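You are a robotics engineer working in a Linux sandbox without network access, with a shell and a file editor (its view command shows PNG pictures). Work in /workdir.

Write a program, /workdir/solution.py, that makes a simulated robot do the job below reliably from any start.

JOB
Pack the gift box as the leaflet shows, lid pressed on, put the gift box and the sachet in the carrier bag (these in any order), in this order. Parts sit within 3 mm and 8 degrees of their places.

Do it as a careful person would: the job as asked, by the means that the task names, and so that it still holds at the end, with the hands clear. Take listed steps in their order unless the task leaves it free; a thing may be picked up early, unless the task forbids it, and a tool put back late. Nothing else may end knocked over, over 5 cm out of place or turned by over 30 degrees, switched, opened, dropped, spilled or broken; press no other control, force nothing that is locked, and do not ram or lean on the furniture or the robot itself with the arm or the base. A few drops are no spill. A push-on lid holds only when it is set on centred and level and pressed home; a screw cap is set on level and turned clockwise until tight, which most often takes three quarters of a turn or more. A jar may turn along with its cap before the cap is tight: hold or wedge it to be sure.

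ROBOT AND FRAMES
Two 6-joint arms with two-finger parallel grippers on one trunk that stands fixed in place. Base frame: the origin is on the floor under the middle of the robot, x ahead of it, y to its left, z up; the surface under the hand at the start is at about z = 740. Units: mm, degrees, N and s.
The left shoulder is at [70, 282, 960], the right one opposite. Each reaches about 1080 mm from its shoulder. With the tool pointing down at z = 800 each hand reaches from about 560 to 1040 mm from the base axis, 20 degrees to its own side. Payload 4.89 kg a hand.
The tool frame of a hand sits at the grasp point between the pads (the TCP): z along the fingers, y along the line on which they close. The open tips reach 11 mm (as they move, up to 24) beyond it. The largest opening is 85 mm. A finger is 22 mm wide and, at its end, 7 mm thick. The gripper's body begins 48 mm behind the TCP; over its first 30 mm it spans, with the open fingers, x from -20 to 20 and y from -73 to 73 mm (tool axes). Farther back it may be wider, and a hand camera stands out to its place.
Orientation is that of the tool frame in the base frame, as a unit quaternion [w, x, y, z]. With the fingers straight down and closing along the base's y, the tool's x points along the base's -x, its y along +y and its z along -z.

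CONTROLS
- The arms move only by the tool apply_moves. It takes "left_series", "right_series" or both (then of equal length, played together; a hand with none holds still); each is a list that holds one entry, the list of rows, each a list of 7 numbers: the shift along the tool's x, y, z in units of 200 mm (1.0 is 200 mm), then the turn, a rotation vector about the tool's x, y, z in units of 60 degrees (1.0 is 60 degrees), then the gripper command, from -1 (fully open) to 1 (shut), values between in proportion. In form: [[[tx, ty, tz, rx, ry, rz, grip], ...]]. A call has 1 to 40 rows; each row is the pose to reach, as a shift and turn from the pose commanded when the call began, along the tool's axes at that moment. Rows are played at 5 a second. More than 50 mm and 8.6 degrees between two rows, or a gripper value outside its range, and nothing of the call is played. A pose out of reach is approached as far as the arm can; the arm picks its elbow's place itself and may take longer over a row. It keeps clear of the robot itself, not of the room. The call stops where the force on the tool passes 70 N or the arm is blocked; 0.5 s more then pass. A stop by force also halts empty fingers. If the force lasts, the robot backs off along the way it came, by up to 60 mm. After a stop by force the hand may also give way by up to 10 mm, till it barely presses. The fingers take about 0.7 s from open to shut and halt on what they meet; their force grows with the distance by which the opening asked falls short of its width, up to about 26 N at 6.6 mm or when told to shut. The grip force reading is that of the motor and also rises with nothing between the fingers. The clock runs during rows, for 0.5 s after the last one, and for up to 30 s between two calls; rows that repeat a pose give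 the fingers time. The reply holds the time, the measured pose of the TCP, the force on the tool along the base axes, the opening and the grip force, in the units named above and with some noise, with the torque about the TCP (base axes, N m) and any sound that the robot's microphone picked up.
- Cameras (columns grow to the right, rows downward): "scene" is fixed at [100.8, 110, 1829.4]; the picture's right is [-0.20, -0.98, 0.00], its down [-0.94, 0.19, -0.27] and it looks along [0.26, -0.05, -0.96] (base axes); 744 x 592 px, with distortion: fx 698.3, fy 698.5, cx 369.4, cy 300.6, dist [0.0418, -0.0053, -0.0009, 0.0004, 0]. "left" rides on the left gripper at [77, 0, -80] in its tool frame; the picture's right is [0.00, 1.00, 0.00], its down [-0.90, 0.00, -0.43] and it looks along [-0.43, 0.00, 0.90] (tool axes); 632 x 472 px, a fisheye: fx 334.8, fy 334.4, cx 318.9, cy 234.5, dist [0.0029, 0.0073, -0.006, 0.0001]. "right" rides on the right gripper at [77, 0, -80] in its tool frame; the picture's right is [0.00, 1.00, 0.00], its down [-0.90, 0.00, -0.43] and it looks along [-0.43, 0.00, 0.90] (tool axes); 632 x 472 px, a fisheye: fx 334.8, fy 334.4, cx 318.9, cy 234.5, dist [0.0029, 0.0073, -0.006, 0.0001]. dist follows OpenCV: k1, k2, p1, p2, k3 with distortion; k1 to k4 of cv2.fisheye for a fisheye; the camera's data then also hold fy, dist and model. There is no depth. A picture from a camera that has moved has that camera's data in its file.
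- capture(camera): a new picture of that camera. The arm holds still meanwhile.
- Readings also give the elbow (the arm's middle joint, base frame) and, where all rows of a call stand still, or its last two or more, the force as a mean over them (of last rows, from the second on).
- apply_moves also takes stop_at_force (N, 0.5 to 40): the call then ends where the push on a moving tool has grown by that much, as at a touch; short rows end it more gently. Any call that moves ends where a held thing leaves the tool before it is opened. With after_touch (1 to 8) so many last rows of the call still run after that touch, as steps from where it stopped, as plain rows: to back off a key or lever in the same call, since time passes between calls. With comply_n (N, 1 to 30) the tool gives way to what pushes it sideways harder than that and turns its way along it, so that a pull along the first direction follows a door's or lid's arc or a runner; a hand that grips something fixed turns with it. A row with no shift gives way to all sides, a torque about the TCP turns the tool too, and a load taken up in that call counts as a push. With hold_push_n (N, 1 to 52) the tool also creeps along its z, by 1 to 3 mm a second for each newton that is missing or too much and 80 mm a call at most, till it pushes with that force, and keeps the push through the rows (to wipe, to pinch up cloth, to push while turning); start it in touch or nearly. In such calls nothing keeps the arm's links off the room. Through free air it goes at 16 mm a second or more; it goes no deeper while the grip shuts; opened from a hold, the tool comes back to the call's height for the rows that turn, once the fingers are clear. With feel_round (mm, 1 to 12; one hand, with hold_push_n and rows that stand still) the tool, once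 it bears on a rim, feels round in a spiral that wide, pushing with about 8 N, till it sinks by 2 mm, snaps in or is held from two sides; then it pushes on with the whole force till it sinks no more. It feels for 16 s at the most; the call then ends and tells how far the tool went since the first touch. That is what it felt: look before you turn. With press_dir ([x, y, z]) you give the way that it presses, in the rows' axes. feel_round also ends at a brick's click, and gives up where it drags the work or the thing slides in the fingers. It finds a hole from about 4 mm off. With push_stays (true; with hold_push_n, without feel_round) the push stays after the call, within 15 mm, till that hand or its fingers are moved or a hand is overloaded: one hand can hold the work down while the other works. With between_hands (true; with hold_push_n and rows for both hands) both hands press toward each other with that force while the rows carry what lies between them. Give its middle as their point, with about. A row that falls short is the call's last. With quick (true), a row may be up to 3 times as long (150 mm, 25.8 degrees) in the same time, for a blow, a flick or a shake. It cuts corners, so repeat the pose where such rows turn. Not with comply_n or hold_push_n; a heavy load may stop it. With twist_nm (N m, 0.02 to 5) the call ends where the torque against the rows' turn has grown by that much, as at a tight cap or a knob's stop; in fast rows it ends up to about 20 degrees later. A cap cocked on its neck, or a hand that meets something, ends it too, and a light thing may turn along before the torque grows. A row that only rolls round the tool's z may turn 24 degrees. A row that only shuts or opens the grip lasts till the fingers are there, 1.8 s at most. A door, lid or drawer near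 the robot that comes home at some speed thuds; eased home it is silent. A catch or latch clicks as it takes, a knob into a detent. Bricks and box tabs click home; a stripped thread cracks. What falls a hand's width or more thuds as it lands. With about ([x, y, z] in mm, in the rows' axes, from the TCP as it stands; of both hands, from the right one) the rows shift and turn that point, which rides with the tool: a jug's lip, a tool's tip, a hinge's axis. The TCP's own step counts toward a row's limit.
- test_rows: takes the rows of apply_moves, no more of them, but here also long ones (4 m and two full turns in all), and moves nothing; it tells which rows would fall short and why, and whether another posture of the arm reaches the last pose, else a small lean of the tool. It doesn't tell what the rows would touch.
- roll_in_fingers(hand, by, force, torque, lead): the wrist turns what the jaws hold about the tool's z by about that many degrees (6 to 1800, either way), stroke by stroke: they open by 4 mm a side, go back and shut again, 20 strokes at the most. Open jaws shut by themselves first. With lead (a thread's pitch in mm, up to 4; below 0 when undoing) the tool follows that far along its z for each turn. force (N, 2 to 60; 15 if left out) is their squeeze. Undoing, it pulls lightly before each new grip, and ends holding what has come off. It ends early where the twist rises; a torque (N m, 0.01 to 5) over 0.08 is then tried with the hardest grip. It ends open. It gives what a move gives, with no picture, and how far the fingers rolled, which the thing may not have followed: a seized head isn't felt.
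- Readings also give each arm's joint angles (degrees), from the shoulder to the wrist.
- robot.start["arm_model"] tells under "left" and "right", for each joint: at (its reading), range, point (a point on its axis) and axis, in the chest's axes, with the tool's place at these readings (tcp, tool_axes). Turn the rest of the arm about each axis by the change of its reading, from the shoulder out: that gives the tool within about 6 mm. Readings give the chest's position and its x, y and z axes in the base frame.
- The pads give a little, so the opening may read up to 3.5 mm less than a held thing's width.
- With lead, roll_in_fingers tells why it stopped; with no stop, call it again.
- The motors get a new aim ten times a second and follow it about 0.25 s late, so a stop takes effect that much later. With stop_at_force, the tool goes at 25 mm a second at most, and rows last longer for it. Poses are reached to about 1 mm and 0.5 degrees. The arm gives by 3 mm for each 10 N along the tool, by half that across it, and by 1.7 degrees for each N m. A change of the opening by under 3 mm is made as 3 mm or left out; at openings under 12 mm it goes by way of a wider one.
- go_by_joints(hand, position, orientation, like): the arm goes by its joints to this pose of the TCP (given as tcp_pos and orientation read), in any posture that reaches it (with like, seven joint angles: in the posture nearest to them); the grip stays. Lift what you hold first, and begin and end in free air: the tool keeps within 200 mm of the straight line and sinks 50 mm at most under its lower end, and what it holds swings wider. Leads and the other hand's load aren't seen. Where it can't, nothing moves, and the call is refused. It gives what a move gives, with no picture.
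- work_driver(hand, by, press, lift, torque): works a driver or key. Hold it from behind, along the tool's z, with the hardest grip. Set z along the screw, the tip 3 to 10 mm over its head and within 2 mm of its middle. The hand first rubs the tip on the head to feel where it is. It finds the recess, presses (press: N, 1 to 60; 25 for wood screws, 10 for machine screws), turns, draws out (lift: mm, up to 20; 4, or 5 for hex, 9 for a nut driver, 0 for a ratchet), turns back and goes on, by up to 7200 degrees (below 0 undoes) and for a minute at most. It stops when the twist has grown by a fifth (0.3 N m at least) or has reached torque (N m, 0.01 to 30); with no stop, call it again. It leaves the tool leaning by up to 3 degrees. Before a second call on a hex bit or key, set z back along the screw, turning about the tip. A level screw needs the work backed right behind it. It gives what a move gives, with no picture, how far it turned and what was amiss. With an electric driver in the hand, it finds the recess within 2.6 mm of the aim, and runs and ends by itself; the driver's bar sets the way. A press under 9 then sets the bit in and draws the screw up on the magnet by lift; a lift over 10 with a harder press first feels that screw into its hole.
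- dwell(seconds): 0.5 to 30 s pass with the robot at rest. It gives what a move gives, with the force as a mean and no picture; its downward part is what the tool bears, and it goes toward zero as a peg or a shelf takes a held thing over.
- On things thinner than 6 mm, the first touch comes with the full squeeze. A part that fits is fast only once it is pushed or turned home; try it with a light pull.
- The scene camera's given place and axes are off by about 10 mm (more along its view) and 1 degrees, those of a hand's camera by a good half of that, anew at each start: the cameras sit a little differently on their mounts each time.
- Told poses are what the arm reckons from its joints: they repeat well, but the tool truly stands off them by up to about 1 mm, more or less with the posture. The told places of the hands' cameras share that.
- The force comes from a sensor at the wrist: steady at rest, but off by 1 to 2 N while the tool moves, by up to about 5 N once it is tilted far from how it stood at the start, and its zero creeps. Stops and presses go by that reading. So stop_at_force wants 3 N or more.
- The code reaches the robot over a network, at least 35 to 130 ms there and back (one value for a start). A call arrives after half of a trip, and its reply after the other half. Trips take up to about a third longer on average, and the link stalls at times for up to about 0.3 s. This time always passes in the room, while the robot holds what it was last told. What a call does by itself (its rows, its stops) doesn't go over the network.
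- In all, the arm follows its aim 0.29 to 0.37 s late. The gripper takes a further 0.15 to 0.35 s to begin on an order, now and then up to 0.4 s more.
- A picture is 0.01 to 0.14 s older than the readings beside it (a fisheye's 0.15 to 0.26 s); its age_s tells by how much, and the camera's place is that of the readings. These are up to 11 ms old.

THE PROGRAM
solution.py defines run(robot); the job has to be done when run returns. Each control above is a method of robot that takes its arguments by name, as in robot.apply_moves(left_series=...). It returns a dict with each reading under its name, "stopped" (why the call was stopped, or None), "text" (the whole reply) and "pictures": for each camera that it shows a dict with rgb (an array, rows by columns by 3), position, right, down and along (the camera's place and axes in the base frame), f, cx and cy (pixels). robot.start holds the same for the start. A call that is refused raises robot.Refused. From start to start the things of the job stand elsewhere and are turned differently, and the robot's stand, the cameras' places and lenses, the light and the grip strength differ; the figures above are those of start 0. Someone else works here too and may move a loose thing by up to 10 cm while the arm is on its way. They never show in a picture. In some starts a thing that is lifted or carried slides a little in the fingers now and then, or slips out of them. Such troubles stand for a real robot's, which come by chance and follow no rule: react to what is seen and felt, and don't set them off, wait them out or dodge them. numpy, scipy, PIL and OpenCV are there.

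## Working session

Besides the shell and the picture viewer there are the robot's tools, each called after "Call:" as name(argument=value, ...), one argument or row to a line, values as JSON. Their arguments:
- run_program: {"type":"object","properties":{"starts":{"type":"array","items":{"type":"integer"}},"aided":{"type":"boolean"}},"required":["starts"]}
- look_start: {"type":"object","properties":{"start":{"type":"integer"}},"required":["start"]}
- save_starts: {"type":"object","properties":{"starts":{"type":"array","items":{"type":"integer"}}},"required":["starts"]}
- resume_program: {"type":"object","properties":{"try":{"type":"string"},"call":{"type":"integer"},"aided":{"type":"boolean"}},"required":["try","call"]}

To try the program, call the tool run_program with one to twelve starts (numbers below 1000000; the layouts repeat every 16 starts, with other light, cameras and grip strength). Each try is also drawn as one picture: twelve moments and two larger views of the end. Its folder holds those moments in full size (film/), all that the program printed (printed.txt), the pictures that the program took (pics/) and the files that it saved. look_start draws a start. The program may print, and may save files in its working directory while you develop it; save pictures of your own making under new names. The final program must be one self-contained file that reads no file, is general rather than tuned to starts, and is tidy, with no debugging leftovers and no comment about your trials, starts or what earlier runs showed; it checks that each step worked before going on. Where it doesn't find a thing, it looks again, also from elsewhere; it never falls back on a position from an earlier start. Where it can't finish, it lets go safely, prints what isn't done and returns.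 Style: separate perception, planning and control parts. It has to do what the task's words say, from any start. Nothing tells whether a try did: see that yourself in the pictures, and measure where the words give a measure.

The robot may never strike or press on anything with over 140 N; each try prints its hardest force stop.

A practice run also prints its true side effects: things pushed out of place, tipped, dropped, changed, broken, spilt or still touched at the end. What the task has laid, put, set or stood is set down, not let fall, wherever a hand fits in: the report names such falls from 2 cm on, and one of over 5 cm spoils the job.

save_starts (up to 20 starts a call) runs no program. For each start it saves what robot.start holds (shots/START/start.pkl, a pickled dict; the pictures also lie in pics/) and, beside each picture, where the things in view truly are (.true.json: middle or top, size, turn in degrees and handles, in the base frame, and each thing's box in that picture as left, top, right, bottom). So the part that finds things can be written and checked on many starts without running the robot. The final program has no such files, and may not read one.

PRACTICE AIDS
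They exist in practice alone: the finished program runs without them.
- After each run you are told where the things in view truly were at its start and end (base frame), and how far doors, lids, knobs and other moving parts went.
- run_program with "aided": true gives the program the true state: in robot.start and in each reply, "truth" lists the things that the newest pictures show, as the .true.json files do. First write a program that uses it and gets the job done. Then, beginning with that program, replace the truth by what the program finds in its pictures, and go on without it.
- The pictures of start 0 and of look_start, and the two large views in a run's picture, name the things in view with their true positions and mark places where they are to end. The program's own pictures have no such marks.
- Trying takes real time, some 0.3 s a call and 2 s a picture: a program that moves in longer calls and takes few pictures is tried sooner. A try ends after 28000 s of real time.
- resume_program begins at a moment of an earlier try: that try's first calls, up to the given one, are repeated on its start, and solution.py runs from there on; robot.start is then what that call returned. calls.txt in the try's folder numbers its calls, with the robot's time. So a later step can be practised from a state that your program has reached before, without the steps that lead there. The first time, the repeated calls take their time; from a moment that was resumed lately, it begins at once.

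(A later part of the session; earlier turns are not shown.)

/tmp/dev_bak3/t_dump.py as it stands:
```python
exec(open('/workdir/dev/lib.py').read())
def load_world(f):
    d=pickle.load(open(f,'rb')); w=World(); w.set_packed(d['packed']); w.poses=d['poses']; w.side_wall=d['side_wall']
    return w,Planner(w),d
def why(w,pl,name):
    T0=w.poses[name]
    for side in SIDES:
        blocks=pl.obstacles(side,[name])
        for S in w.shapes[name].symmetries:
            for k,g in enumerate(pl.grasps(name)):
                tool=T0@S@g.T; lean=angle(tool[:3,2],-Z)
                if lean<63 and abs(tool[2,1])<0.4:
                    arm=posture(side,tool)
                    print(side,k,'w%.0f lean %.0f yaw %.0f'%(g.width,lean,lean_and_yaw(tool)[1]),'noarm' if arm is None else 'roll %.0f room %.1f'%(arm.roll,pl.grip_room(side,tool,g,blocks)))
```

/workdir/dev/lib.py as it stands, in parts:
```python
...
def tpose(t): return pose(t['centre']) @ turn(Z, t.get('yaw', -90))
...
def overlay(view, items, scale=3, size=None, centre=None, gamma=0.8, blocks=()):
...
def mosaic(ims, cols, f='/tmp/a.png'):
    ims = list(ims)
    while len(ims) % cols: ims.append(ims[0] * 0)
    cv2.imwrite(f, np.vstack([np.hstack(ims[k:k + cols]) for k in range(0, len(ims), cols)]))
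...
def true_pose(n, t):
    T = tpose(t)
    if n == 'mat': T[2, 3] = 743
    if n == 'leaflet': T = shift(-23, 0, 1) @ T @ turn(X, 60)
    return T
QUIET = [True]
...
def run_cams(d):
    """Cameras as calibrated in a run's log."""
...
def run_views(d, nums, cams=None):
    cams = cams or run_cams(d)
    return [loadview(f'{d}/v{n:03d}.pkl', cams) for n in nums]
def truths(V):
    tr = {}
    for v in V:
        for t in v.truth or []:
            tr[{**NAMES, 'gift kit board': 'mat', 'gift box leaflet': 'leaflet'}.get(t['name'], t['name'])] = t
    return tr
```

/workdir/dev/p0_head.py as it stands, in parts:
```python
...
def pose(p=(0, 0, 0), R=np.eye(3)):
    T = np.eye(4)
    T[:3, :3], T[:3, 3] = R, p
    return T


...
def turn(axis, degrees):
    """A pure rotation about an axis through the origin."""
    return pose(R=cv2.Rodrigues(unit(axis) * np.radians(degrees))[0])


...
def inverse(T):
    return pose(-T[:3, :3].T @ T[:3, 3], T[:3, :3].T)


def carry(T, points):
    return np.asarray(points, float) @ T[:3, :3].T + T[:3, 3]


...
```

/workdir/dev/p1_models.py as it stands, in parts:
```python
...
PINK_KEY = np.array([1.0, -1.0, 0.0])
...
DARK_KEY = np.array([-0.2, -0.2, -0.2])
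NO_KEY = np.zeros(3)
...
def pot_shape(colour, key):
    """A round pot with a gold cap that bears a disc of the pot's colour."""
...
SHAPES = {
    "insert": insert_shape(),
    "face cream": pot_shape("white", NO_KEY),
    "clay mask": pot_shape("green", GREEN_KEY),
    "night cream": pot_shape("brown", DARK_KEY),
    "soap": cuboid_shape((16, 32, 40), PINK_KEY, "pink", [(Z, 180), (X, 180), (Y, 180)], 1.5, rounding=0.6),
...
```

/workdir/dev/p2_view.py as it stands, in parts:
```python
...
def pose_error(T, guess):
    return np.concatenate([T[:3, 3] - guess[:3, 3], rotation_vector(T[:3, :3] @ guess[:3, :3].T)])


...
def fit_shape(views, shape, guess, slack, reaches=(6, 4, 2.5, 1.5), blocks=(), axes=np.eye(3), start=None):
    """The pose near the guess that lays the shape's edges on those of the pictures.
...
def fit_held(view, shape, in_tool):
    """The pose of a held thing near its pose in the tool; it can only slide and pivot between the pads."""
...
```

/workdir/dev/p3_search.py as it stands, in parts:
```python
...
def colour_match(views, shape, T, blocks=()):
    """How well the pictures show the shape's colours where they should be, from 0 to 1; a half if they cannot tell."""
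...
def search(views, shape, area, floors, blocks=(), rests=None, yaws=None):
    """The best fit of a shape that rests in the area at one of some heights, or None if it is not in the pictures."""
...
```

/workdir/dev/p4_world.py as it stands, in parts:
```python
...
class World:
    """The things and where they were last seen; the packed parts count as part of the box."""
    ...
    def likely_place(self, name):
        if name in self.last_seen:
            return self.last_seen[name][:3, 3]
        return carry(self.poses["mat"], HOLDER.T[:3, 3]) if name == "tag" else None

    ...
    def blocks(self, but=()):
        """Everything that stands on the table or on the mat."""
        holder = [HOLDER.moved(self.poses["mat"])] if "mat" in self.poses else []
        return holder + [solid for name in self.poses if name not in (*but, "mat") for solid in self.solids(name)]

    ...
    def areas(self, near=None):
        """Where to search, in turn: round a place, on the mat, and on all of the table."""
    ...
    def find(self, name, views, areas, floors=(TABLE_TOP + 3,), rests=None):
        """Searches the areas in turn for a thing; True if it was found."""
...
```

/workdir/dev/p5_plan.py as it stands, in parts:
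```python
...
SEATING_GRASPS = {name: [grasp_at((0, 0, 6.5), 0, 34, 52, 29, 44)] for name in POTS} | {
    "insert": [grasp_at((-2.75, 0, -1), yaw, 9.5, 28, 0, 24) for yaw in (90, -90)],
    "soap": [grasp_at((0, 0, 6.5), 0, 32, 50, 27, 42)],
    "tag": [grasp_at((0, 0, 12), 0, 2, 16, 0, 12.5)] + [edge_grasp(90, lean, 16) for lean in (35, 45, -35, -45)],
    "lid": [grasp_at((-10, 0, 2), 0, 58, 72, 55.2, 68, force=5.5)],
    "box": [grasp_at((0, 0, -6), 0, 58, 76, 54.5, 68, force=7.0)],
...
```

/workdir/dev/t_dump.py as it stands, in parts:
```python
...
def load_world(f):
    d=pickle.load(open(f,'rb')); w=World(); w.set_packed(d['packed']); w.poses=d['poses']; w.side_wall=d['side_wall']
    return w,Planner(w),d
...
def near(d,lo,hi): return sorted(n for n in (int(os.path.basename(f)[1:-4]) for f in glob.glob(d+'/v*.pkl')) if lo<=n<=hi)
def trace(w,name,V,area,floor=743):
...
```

```bash
cd /workdir && awk '/pack the night cream 0/{f=1} /pack the soap 0/{f=0} f' runs/027_start108/log.txt | grep -v "^#.* t[0-9].*[0-9]  $" | cut -c1-190 | tr '\n' '|' | sed 's/capture //g; s/np.float64//g' | cut -c1-4500; echo; echo;  awk '/pack the tag 0/{f=1} /pack the lid 0/{f=0} f' runs/027_start120/log.txt | grep -v "^#.* t[0-9].*[0-9]  $" | cut -c1-190 | tr '\n' '|' | sed 's/capture //g; s/np.float64//g' | cut -c1-4500
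```

```text
===== pack the night cream 0 |night cream transfers 2 [('right', -0.1, True), ('left', 0.7, True)]|#162 right|night cream refit 1 [(0.85), (0.48)] 145 col 0.86 moved [-0.25 -0.5  -0.25] err [-0.2 -0.   0.9] tilt 14.2|night cream newest 0.85 145|#166 right|night cream refit 2 [(0.75), (0.38)] 282 col 0.88 moved [-0.15 -0.04 -0.46] err [-0.4 -0.1  0.5] tilt 14.5|night cream newest 0.63 137|night cream around 0.64 137 (0.26740028730926574, 0.03360953484244415)|#168 right|night cream refit 3 [(0.73), (0.34)] 421 col 0.86 moved [ 0.27 -0.16  0.41] err [-0.1 -0.2  0.9] tilt 14.5|night cream newest 0.69 139|night cream around 0.71 139 (0.3398820347106791, 2.0152482458674488)|TRUTH night cream [316.0, 92.0, 763.0] -> [316.0, 92.0, 788.0] 15|night cream lifted, error [ 0.19  0.    0.56 -0.    0.02 -0.  ]|#174 right|night cream in hand [-0.08 -0.52  0.03 -0.36 -0.02  0.02] s 0.69 101|box refit 1 [(0.89), (0.85)] 243 col 0.84 moved [-0.95  0.    0.14] err [-0.1  1.3  0. ] tilt 0.0|box newest 0.86 243|#176 right|night cream in hand [  0.38  -0.52  23.37  -0.1  -21.52   0.07] s 0.69 125|box refit 2 [(0.75), (0.71)] 505 col 0.72 moved [0.47 0.18 0.01] err [0.4 1.4 0. ] tilt 0.0|box newest 0.81 260|TRUTH box [527.0, -85.0, 755.0] -> [527.0, -81.0, 755.0] 0|TRUTH insert [528.0, -84.0, 762.0] -> [527.0, -80.0, 762.0] 0|TRUTH face cream [530.0, -18.0, 770.0] -> [529.0, -13.0, 770.0] 0|TRUTH clay mask [529.0, -60.0, 770.0] -> [528.0, -56.0, 770.0] 0|night cream PECK 0 0 short -4.0|TRUTH night cream [526.0, -92.0, 787.0] -> [525.0, -94.0, 784.0] 22|#183 right|night cream SEAT [-0.04 -0.53 -0.21  0.49 -0.01  0.  ] rise -0.1 s 0.38 80 col 0.28|TROUBLE the night cream is not seen in its place w183.pkl|===== pack the night cream 1 recover|#188 right|#191 right|#194 right|#197 right|#200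 right|#203 right|#207 right|#210 right|#213 right|night cream SEAT [-0.25  0.33  1.08  0.74 -0.66 -0.03] rise 1.4 s 0.30 689 col 0.54|box refit 9 [(0.73), (0.75)] 2489 col 0.85 moved [-0.14  2.69 -0.19] err [-0.4  1.2 -0.2] tilt 0.0|lid refit 9 [(0.91), (0.91)] 1167 col 0.98 moved [-0.62 -0.13 -0.06] err [-0.6  0.8 -0.5] tilt 0.0|rim 0 -203 upright 1.00|sachet refit 9 [(0.7), (0.7)] 420 col 0.80 moved [-0.52 -0.23  0.  ] err [-0.   0.8 -0.5] tilt 0.0|soap refit 9 [(0.82), (0.81)] 570 col 1.02 moved [-0.24 -0.04  0.08] err [ 0.6  0.5 -0.3] tilt 0.0|tag refit 9 [(0.86), (0.82)] 478 col 1.01 moved [-0.46 -0.13 -0.07] err [-0.2 -0.2  0. ] tilt 0.0|print lead 0.000 upright 1.00|proposals 0|proposals 34|proposals 15|proposals 39|night cream refit 9 [(0.38), (0.34)] 582 col 0.43 moved [-0.13  1.8  -0.28] err [  0.7  -5.  -18.2] tilt 0.0|proposals 156|proposals 1301|#218 left|#221 left|#224 left|#227 left|#230 left|#233 left|#237 left|#240 left|#243 left|night cream SEAT [ 0.01 -0.63  0.42 -0.48 -2.49  0.32] rise 1.2 s 0.33 1343 col 0.50|box refit 18 [(0.75), (0.75)] 5017 col 0.86 moved [ 0.51  0.04 -0.21] err [ 0.1  1.2 -0.4] tilt 0.0|lid refit 18 [(0.91), (0.91)] 2382 col 0.97 moved [0.37 0.12 0.17] err [-0.2  0.9 -0.4] tilt 0.0|rim 0 -420 upright 1.00|sachet refit 18 [(0.68), (0.68)] 933 col 0.78 moved [ 0.14  0.12 -0.03] err [ 0.1  0.9 -0.5] tilt 0.0|soap refit 18 [(0.84), (0.82)] 1088 col 1.02 moved [ 0.18  0.09 -0.06] err [ 0.8  0.6 -0.3] tilt 0.0|tag refit 18 [(0.89), (0.86)] 969 col 1.01 moved [0.45 0.3  0.11] err [0.3 0.1 0.1] tilt 0.0|print lead 0.000 upright 1.00|proposals 0|proposals 34|proposals 17|proposals 43|night cream refit 18 [(0.39), (0.36)] 1139 col 0.41 moved [-0.31  1.97 -0.33] err [  0.6  -4.8 -18.3] tilt 0.0|proposals 161|proposals 1329|===== pack the night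 cream 1 |TROUBLE the night cream is not to be seen w243.pkl|===== pack the night cream 2 recover|#246 left|#249 left|#252 left|#255 left|#258 left|#261 left|#265 left|#268 left|#271 left|night cream SEAT [ 0.29 -0.9  -0.88 -0.69 -3.    0.08] rise 0.1 s 0.37 673 col 0.41|box refit 9 [(0.78), (0.78)] 2446 col 0.88 moved [0.16 0.33 0.45] err [0.3 1.6 0.1] tilt 0.0|lid refit 9 [(0.95), (0.95)] 1116 col 1.00 moved [ 0.26  0.07 -0.03] err [ 0.1  1.  -0.4] tilt 0.0|rim 0 -215 upright 1.00|sachet refit 9 [(0.69), (0.69)] 488 col 0.63 moved [0.37 0.18 0.04] err [ 0.5  1.1 -0.4] tilt 0.0|soap refit 9 [(0.83), (0.82)] 657 col 1.01 moved [ 0.13 -0.21 -0.05] err [ 0.9  0.4 -0.4] tilt 0.0|tag refit 9 [(0.93), (0.91)] 534 col 0.95 moved [ 0.41  0.18 -0.02] err [0.7 0.2 0.1] tilt 0.0|print lead 0.000 upright 1.00|proposals 0|proposals 34|proposals 17|proposals 32|night cream refit 9 [(0.38), (0.39)] 568 


===== pack the tag 0 |tag transfers 0 []|tag transfers 0 []|sachet transfers 69 [('left', 0.0, False), ('left', 0.0, False), ('left', 0.0, False), ('left', 0.1, False)]|#260 left|sachet refit 1 [(0.75), (0.75), (0.47)] 106 col 0.79 moved [ 0.58  0.19 -0.12] err [ 0.3  0.2 -0.5] tilt 0.0|sachet newest 0.75 106|#264 left|sachet refit 2 [(0.76), (0.73), (0.67)] 296 col 0.72 moved [-0.34 -0.08 -0.01] err [-0.   0.2 -0.5] tilt 0.0|sachet newest 0.73 190|#266 left|sachet refit 3 [(0.69), (0.69), (0.64)] 454 col 0.69 moved [-0.02  0.07  0.04] err [-0.1  0.2 -0.4] tilt 0.0|sachet newest 0.60 158|sachet around 0.61 158 (4.779049522616536, 0.10132653264529098)|sachet lifted, error [-0.08  0.   -0.08  0.   -0.11  0.  ]|#272 left|#274 t526.7 left {'stop_at_force': 3.5} [399.8, 314.4, 848.4] F [-0.3, 0.3, 0.1] M [-0.05, -0.02, 0.0] w 2.5 35.7 stopped in row 8 (left hand): the force on the tool changed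 by as much as wa|tag transfers 0 []|tag transfers 0 []|box transfers 0 []|TROUBLE there is no way to slide the tag clear w276.pkl|===== pack the tag 1 recover|#279 left|#282 left|#285 left|#288 left|#291 left|#294 left|box refit 6 [(0.82), (0.81)] 893 col 0.99 moved [0.14 0.44 0.27] err [-0.4 -1.   0.1] tilt 0.0|lid refit 6 [(0.91), (0.91)] 618 col 0.95 moved [-0.03  0.08 -0.07] err [ 0.1  0.6 -0.4] tilt 0.0|rim 0 -134 upright 1.00|sachet refit 6 [(0.71), (0.7)] 620 col 0.79 moved [0.15 0.35 0.28] err [-0.5 -0.1 -0.2] tilt 0.0|tag refit 6 [(0.08), (0.08)] 624 col 0.02 moved [-6.59  0.05 -0.26] err [  9.7 -56.9 -19. ] tilt 90.0|proposals 4|tag refit 6 [(0.94), (0.91)] 286 col 1.00 moved [ 0.42  0.54 -2.11] err [-0.8  0.2  0.1] tilt 0.0|print lead 0.000 upright 1.00|===== pack the tag 1 |tag transfers 5 [('left', 0.7, True), ('right', 0.8, True), ('left', 2.5, True), ('left', 3.1, True)]|#299 left|tag refit 1 [(0.93), (0.82)] 68 col 0.89 moved [ 1.21 -0.4  -0.06] err [ 0.4 -0.2  0. ] tilt 0.0|tag newest 0.81 68|#303 left|tag refit 2 [(0.91), (0.87)] 135 col 0.91 moved [-0.38 -0.04  0.11] err [-0.  -0.2  0.1] tilt 0.0|tag newest 0.86 67|#305 left|tag refit 3 [(0.93), (0.89)] 202 col 0.93 moved [-0.15  0.   -0.04] err [-0.2 -0.2  0.1] tilt 0.0|tag newest 0.91 67|TRUTH tag [448.0, 189.0, 766.0] -> [447.0, 189.0, 791.0] 0|tag lifted, error [ 0.01 -0.   -0.51 -0.   -0.41  0.  ]|#311 left|box refit 1 [(0.8), (0.75)] 194 col 0.97 moved [ 0.19  0.77 -0.08] err [-0.2 -0.3  0. ] tilt 0.0|box newest 0.76 195|#313 left|box refit 2 [(0.84), (0.79)] 378 col 0.99 moved [ 0.04  0.12 -0.01] err [-0.2 -0.1  0. ] tilt 0.0|box newest 0.81 186|TRUTH tag [541.0, 172.0, 796.0] -> [543.0, 172.0, 770.0] 0|#316 t597.9 left {'stop_at_force': 4.5} [542.7, 171.6, 805.9] F [-0.2, 0.3, 0.2] M [-0.06, -0.04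, 0.01] w 2.2 35.2 stopped in row 16 (left hand): the force on the tool changed by as much as |tag PECK 0 0 short 0.1|TRUTH tag [543.0, 172.0, 770.0] -> [543.0, 168.0, 770.0] 3|#320 left|tag SEAT [-2.03 -0.68  0.96  0.18 -3.14 -0.17] rise 1.1 s 0.93 57 col 0.98|
```

```bash
cd /workdir && awk '/pack the night cream 2 rec/{f=1} /pack the soap 0/{f=0} f' runs/027_start108/log.txt | grep  "night\|====" | cut -c1-190 | sed 's/capture //g; s/np.float64//g' | head -30; grep -n "tag\|print" runs/027_start120/log.txt | head -5; cat > /tmp/t.py <<'EOF'
exec(open('/workdir/dev/t_dump.py').read())
d='/workdir/runs/027_start108'
V=run_views(d,[174,176,183]); 
ims=[]
for v in V:
    t=truths([v])['night cream']; print(t, carry(inverse(v.tool),t['centre']))
    ims.append(cv2.resize(v.rgb[120:400,180:460,::-1],None,fx=2,fy=2,interpolation=cv2.INTER_CUBIC))
sh=SHAPES['night cream']
T0=inverse(SEATING_GRASPS['night cream'][0].T)
for v in V[:2]:
    f=fit_shape([v],sh,v.tool@T0,[3, 0.5, 1.5, 1, 5, 1], axes=v.tool[:3,:3]); g=fit_held(v,sh,T0); print(f.support,f.count,g.support,g.count, colour_match([v],sh,f.T), colour_match([v],sh,g.T))
    ims.append(overlay(v,[(sh,f.T)],2,(560,560),(320,260)))
ims.append(overlay(v,[(sh,g.T)],2,(560,560),(320,260)))
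mosaic(ims,3)
EOF
python3 /tmp/t.py
```

```text
===== pack the night cream 2 recover
night cream SEAT [ 0.29 -0.9  -0.88 -0.69 -3.    0.08] rise 0.1 s 0.37 673 col 0.41
night cream refit 9 [(0.38), (0.39)] 568 col 0.38 moved [-0.1   2.33 -0.25] err [  0.8  -4.4 -18.2] tilt 0.0
night cream refit 9 [(0.59)] 781 col 0.90 moved [ 0.11 -0.05  0.01] err [0.5 1.2 0.8] tilt 21.6
===== pack the night cream 2 
night cream transfers 2 [('right', 0.2, True), ('left', 1.1, True)]
night cream refit 1 [(0.6)] 113 col 0.95 moved [-0.04 -0.58 -0.46] err [0.5 0.6 0.3] tilt 21.1
night cream newest 0.60 111
night cream around 0.60 113 (0.1669792298576587, 0.30281747503264883)
night cream refit 2 [(0.6)] 219 col 0.96 moved [ 0.25  1.33 -0.81] err [ 0.7  1.9 -0.5] tilt 18.6
night cream newest 0.58 107
night cream around 0.58 107 (2.5526133839214666, 18.192482934761664)
night cream refit 3 [(0.58)] 332 col 0.92 moved [-0.07 -0.11 -0.04] err [ 0.7  1.8 -0.5] tilt 19.2
night cream newest 0.54 112
night cream around 0.54 113 (2.095140921958318, 18.66653721723509)
night cream lifted, error [ 0.27 -0.    0.16 -0.   -0.35 -0.  ]
night cream in hand [ 0.64 -0.46  0.05 -0.36  2.55  0.02] s 0.69 104
night cream in hand [ 0.   -0.09  0.02  0.18  0.03 -0.01] s 0.56 104
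TRUTH night cream [526.0, -99.0, 796.0] -> [526.0, -98.0, 770.0] 1
night cream PECK 0 0 short 0.4
night cream SEAT [ 0.83 -0.32  2.35 -0.83  0.63  0.02] rise 2.7 s 0.69 95 col 0.84
68:tag refit 6 [np.float64(0.0), np.float64(0.0)] 0 col 0.50 moved [ 0.    0.   -0.25] err [ 16.3 -56.9 -19. ] tilt 90.0
69:print lead -0.040 upright 0.00
360:===== pack the tag 0 
361:tag transfers 0 []
362:tag transfers 0 []
{'name': 'mini night cream pot', 'centre': [528.0, -102.0, 847.0], 'size': [34.0, 34.0, 40.0], 'yaw': -179.0, 'tilt': 0, 'foot_top_z': [827.0, 867.0]} [ 0.78 -0.43 31.  ]
{'name': 'mini night cream pot', 'centre': [526.0, -103.0, 799.0], 'size': [34.0, 34.0, 40.0], 'yaw': -179.0, 'tilt': 1, 'foot_top_z': [779.0, 820.0]} [ 0.8   0.01 31.2 ]
{'name': 'mini night cream pot', 'centre': [525.0, -94.0, 784.0], 'size': [34.0, 34.0, 40.0], 'yaw': -178.0, 'tilt': 22, 'foot_top_z': [758.0, 809.0]} [ 1.1   0.64 89.46]
0.6868895231504875 101 0.6868895231504875 101 0.7497625418187377 0.7497625418187377
0.46904694194918767 101 0.6217180291305818 125 0.7801426426039624 0.291129025317181
```

View /tmp/a.png

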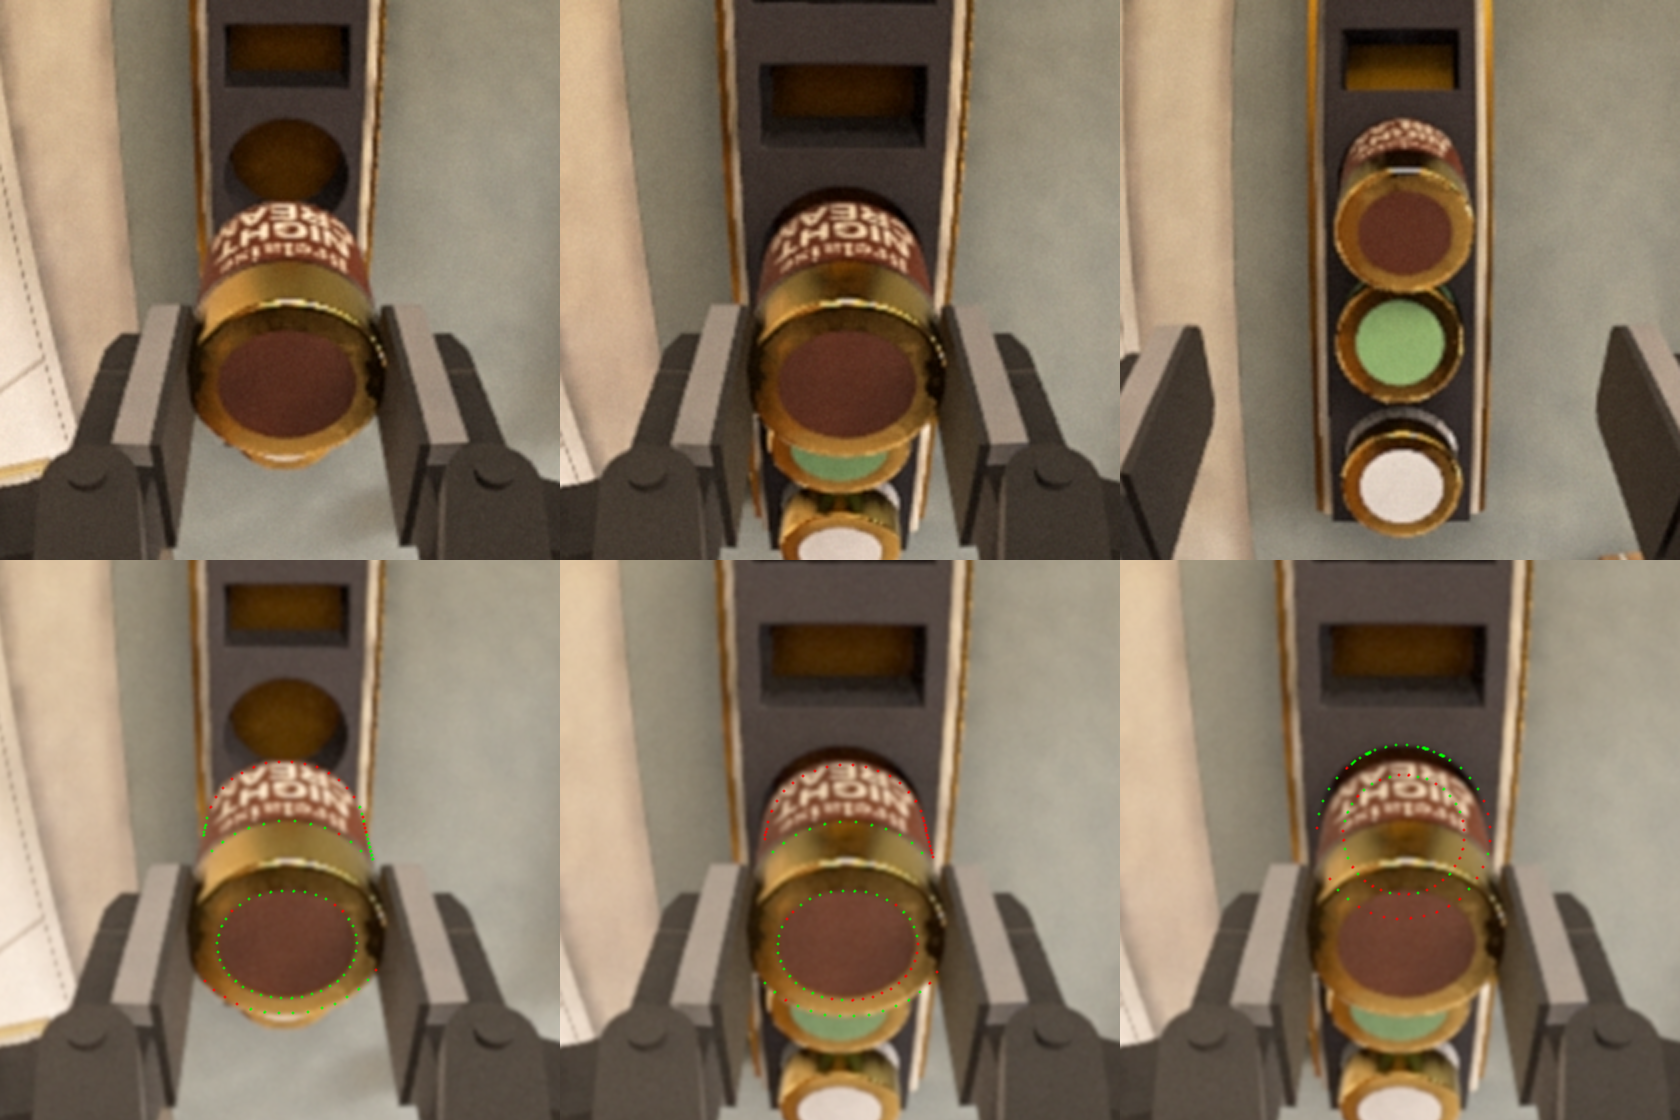

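```bash
cd /workdir && sed -n 40,72p runs/027_start120/log.txt | cut -c1-150 | grep -v "^#.* t[0-9]"; cat > /tmp/t.py <<'EOF'
exec(open('/workdir/dev/t_dump.py').read())
d='/workdir/runs/027_start120'
cams=run_cams(d)
V=run_views(d,near(d,36,56),cams); print(near(d,36,56)); tr=truths(V)
w=World()
for n in ('mat','leaflet'): w.poses[n]=true_pose(n,truths(run_views(d,near(d,0,56),cams))[n])
QUIET[0]=False
V=V[-6:]
for n in ['box','insert','lid','sachet','clay mask','night cream','soap','face cream']: w.find(n,V,w.areas())
sh=SHAPES['tag']; area=w.areas(w.likely_place('tag'))[0]
f=search(V,sh,area,[743],w.blocks()); print(f)
trace(w,'tag',V,area)
EOF
python3 /tmp/t.py; sed -n 135,225p dev/p1_models.py
```

```text
#42 capture left
#45 capture left
#48 capture left
#51 capture left
#54 capture left
box refit 6 [np.float64(0.93), np.float64(0.93)] 1037 col 0.91 moved [-0.34 -0.22  0.35] err [-0.6 -0.3  0.2] tilt 0.0
insert refit 6 [np.float64(0.92), np.float64(0.92)] 1859 col 0.99 moved [-0.16 -0.14  0.06] err [-0.5 -0.2  0.1] tilt 0.0
proposals 36
lid refit 6 [np.float64(0.91), np.float64(0.91)] 869 col 0.96 moved [-0.03 -0.06 -0.44] err [ 0.1  0.5 -0.3] tilt 180.0
rim -171 0 upright -1.00
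proposals 24
proposals 40
sachet refit 6 [np.float64(0.69), np.float64(0.68), np.float64(0.46)] 538 col 0.85 moved [ 0.08  0.04 -0.67] err [-0.3  0.  -0.4] tilt 0.0
proposals 8
proposals 32
clay mask refit 6 [np.float64(0.8), np.float64(0.36)] 588 col 1.00 moved [ 0.   -0.01  0.01] err [ 0.3 -0.2  1.2] tilt 16.7
proposals 7
proposals 30
night cream refit 6 [np.float64(0.75), np.float64(0.42)] 575 col 0.84 moved [ 0.01 -0.02  0.04] err [-0.  -0.4  0.8] tilt 13.4
proposals 45
soap refit 6 [np.float64(0.84), np.float64(0.83), np.float64(0.59)] 687 col 1.01 moved [ 0.11  0.07 -0.27] err [ 0.1 -0.1 -0.2] tilt 0.0
proposals 32
face cream refit 6 [np.float64(0.76), np.float64(0.76)] 689 col 0.91 moved [ 0.01  0.09 -1.12] err [-0.5  0.6  0.1] tilt 0.0
proposals 6
tag refit 6 [np.float64(0.0), np.float64(0.0)] 0 col 0.50 moved [ 0.    0.   -0.25] err [ 16.3 -56.9 -19. ] tilt 90.0
print lead -0.040 upright 0.00
#59 capture right
[36, 39, 42, 45, 48, 51, 54]
proposals 10
box refit 6 [np.float64(0.93), np.float64(0.93)] 1037 col 0.94 moved [ 0.22 -0.04 -0.38] err [546.4  94.6 755.2] tilt 0.0
proposals 19
insert refit 6 [np.float64(0.92), np.float64(0.92)] 1859 col 0.99 moved [-0.1  -0.04  0.07] err [463.5  60.8 758.1] tilt 0.0
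proposals 47
lid refit 6 [np.float64(0.91), np.float64(0.91)] 869 col 0.96 moved [-0.03 -0.06 -0.44] err [374.1  41.5 766.7] tilt 180.0
rim -171 0 upright -1.00
proposals 23
sachet refit 6 [np.float64(0.69), np.float64(0.68), np.float64(0.46)] 538 col 0.86 moved [ 0.08  0.04 -0.66] err [577.7 273.  793.6] tilt 0.0
proposals 5
proposals 33
clay mask refit 6 [np.float64(0.8), np.float64(0.37)] 586 col 0.99 moved [-0.01  0.01  0.01] err [311.3 335.9 765.1] tilt 16.8
proposals 3
proposals 30
night cream refit 6 [np.float64(0.76), np.float64(0.42)] 575 col 0.85 moved [ 0.02  0.03 -0.05] err [551.  412.6 763.8] tilt 13.4
proposals 48
soap refit 6 [np.float64(0.84), np.float64(0.83), np.float64(0.59)] 687 col 1.01 moved [ 0.1   0.07 -0.26] err [580.1 333.9 765.8] tilt 0.0
proposals 32
face cream refit 6 [np.float64(0.76), np.float64(0.75)] 688 col 0.93 moved [ 0.01  0.12 -1.1 ] err [398.5 307.6 766.1] tilt 0.0
proposals 6
Fit(T=array([[ -0.04,  -1.  ,   0.  , 447.08],
       [  1.  ,  -0.04,   0.06, 187.88],
       [ -0.06,   0.01,   1.  , 768.64],
       [  0.  ,   0.  ,   0.  ,   1.  ]]), support=np.float64(0.8784268810870761), count=429)
0.30 [447.09 188.62 763.  ] 90 [0. 0. 1.] -> [447.02 188.16 768.61] 92 0.89 col 1.00 406
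0.05 [396.09 128.62 763.  ] 155 [0. 0. 1.] -> [394.14 128.54 758.9 ] 156 0.28 col 0.02 313
0.07 [465.09 131.62 744.  ] 90 [1. 0. 0.] -> [465.09 131.62 744.  ] 90 0.00 col 0.02 0
0.06 [465.09 128.62 744.  ] 64 [ 0.9  -0.43  0.  ] -> [465.39 125.61 749.46] 64 0.20 col 0.02 65
0.06 [465.09 128.62 744.  ] 116 [0.9  0.44 0.  ] -> [465.86 126.33 747.47] 113 0.11 col 0.02 48
0.05 [459.09 131.62 744.  ] 155 [0.43 0.9  0.  ] -> [463.27 134.25 747.82] 163 0.15 col 0.13 145
    return np.column_stack([x + radius * np.cos(t), radius * np.sin(t), np.full(count, z)])


def sides_of(ring):
    """Start, end and outward normal of each side of a level polygon."""
    return [(a, b, unit(np.cross(b - a, Z))) for a, b in zip(ring, np.roll(ring, -1, axis=0))]


def cuboid_shape(size, key, colour, rests, step, rounding=0.0, creases=True):
    shape = Shape(size, rests)
    length, width, height = shape.size - rounding
    shape.loft([rectangle(length, width, z) for z in (-height / 2, height / 2)], [key], step, creases)
    shape.paint_cuboid(colour, 4 * step)
    return shape


def pot_shape(colour, key):
    """A round pot with a gold cap that bears a disc of the pot's colour."""
    shape = Shape((34, 34, 40), [(Z, 0), (X, 360), (-Z, 0)])
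    shape.solids[0].round = True
    cap_foot = 7.2
    shape.loft([circle(15.6, -19.8), circle(17, -18.4), circle(16.95, cap_foot), circle(16.8, 18.6),
                circle(15.6, 19.8)], [key, key, NO_KEY, NO_KEY], 1.5)
    shape.loop(circle(11.55, 20))
    for a, b, side in sides_of(circle(17, cap_foot)):
        shape.line(a, b, side, side, MARK, out=Z)
    for z in (-16, -9, -2, 3, 10.5, 16):
        shape.paint(circle(17, z, count=12), circle(1, 0, count=12), "gold" if z > cap_foot else colour)
    shape.paint(np.vstack([circle(8, 20, count=10), circle(3.5, 20, count=4)]), Z, colour)
    shape.paint(circle(14.3, 20, count=16), Z, "gold")
    shape.paint(np.vstack([circle(13, -20, count=12), circle(6, -20, count=6)]), -Z, colour)
    return shape


def tag_shape():
    """A white card; in shadow its face may be darker than what lies beside it."""
    shape = cuboid_shape((34, 2, 40), WHITE_KEY, "white", [(Z, 180), (Y, 180)], 1.2, creases=False)
    shape.edges[np.abs(shape.edges[:, 5]) > 0.9, 15:18] = NO_KEY
    shape.sure = 0.7
    return shape


INSERT_SIZE = (175.6, 43.6, 24.0)
WELLS_X = (-65.85, -23.8, 18.3)
POCKET_X, SLOT_X = 54.0, 77.0
INSERT_TOP = 19.0


def add_holes(shape, z):
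    for ring in [circle(17.8, z, x) for x in WELLS_X] + [rectangle(17.6, 33.6, z, POCKET_X)]:
        shape.loop(ring)
    shape.loop(rectangle(3.6, 35.6, z, SLOT_X), DARK_KEY / 2)


def insert_shape():
    shape = cuboid_shape(INSERT_SIZE, DARK_KEY, "dark", [(Z, 360), (X, 360), (Y, 360)], 3.0)
    add_holes(shape, INSERT_SIZE[2] / 2)
    return shape


def box_shape(packed=()):
    """The open box, a white neck on a gold foot, with the named parts in their places."""
    shape = Shape((190, 58, 18), [(Z, 360 if packed else 180)])
    shape.corners = shape.solids[0].skin(1e3)
    for length, width, sign in [(183.4, 51.4, 1)] + [(177.2, 45.0, -1)] * (not packed):
        for a, b, side in sides_of(rectangle(length, width, 9)):
            shape.line(a, b, Z, sign * side, OUTLINE, WHITE_KEY, step=3.0)
    for ring, key in ((rectangle(183.4, 51.4, 1), WHITE_KEY), (rectangle(189.8, 57.6, -8.5), GOLD_KEY)):
        for a, b, side in sides_of(ring):
            shape.line(a, b, side, side, MARK, key, -Z, step=5.0)
    if not packed:
        along = np.linspace(-85, 85, 15)
        shape.paint([(x, y, 9) for x in along for y in (-24.2, 24.2)], Z, "white")
        shape.paint([(x, y, 9) for x in (-90.2, 90.2) for y in (-15, -5, 5, 15)], Z, "white")
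        shape.paint([(0.85 * x, y, -5) for x in along for y in (-8, 8)], Z, "gold")
        return shape
    for a, b, side in sides_of(rectangle(*INSERT_SIZE[:2], INSERT_TOP)):
        shape.line(a, b, Z, side, CORNER, DARK_KEY)
    add_holes(shape, INSERT_TOP)
    shape.blinds = [SHAPES[name].solids[0].moved(PLACES[name]) for name in packed]
    shape.solids += shape.blinds
    shape.blinds[0] = shape.blinds[0].moved(shift(z=-1.5))
    top = np.array([(x, y, INSERT_TOP) for x in np.linspace(-84, 84, 25) for y in (-18, -6, 6, 18)])
    for name, solid in zip(packed[1:], shape.blinds[1:]):
        top = top[solid.distance(top) > 3]
        for row in SHAPES[name].paints[SHAPES[name].paints[:, 5] > 0.9]:
            shape.paint(carry(PLACES[name] @ shift(z=1.5), [row[:3]]), Z, COLOURS[int(row[6])])
    shape.paint(top, Z, "dark")
    return shape
```

```bash
cd /workdir && cat > dev/t_key.py <<'EOF'
exec(open('/workdir/dev/t_dump.py').read())
import re
surv=[];hand=[]
for d in sorted(glob.glob('/workdir/runs/02[5-9]_start*')):
    cams=run_cams(d); V=[v for v in run_views(d,near(d,36,75),cams) if v.side=='left'][:8]; tr=truths(V)
    t=tr.get('night cream')
    if t and t.get('tilt',0)<3: surv.append((V,tpose(t)))
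    L=open(d+'/log.txt').read().split('\n')
    for a,b in zip(L,L[1:]):
        if b.startswith('night cream in hand') and 'capture' in a:
            v=run_views(d,[int(a.split()[0][1:])],cams)[0]; t=truths([v]).get('night cream')
            if t and t.get('tilt',0)<3: hand.append(([v],tpose(t)))
d='/workdir/runs/027_start108'; V=run_views(d,near(d,186,213)); w,_,_=load_world(d+'/w183.pkl')
tilted=max((fit_shape(V,SHAPES['night cream'],pose((525,-94,784))@turn(Z,a)@turn(X,22),[3,3,3,8,8,8]) for a in range(0,360,45)),key=lambda f:f.support).T
for nm,key in dict(dark=DARK_KEY,pink=PINK_KEY,mix=0.7*(DARK_KEY+PINK_KEY),mix2=DARK_KEY+0.5*PINK_KEY,none=NO_KEY).items():
    sh=pot_shape('brown',key)
    print(nm, 'tilted %.2f'%fit_shape(V,sh,tilted,[1,1,1,2,2,2],blocks=w.blocks()).support)
    for data in (surv,hand):
        F=[(fit_shape(V_,sh,T,[2,2,1,1,1,3]),T) for V_,T in data]; s=np.array([f.support for f,T in F]); e=np.array([pose_error(f.T,T)[:3] for f,T in F])
        print('  ',len(s),np.percentile(s,[0,10,50,90]),e.std(0))
EOF
python3 dev/t_key.py
```

```text
dark tilted 0.54
   22 [0.62 0.66 0.71 0.77] [0.54 0.64 0.45]
   69 [0.17 0.49 0.6  0.69] [0.56 0.68 0.31]
pink tilted 0.66
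   22 [0.7  0.7  0.75 0.79] [0.54 0.63 0.44]
   69 [0.28 0.63 0.72 0.78] [0.59 0.64 0.35]
mix tilted 0.54
   22 [0.69 0.7  0.75 0.79] [0.55 0.64 0.45]
   69 [0.23 0.54 0.63 0.7 ] [0.58 0.66 0.32]
mix2 tilted 0.54
   22 [0.68 0.7  0.74 0.78] [0.54 0.65 0.45]
   69 [0.2  0.51 0.6  0.69] [0.55 0.68 0.31]
none tilted 0.64
   22 [0.7  0.7  0.75 0.79] [0.55 0.63 0.45]
   69 [0.33 0.67 0.73 0.79] [0.57 0.65 0.35]
```

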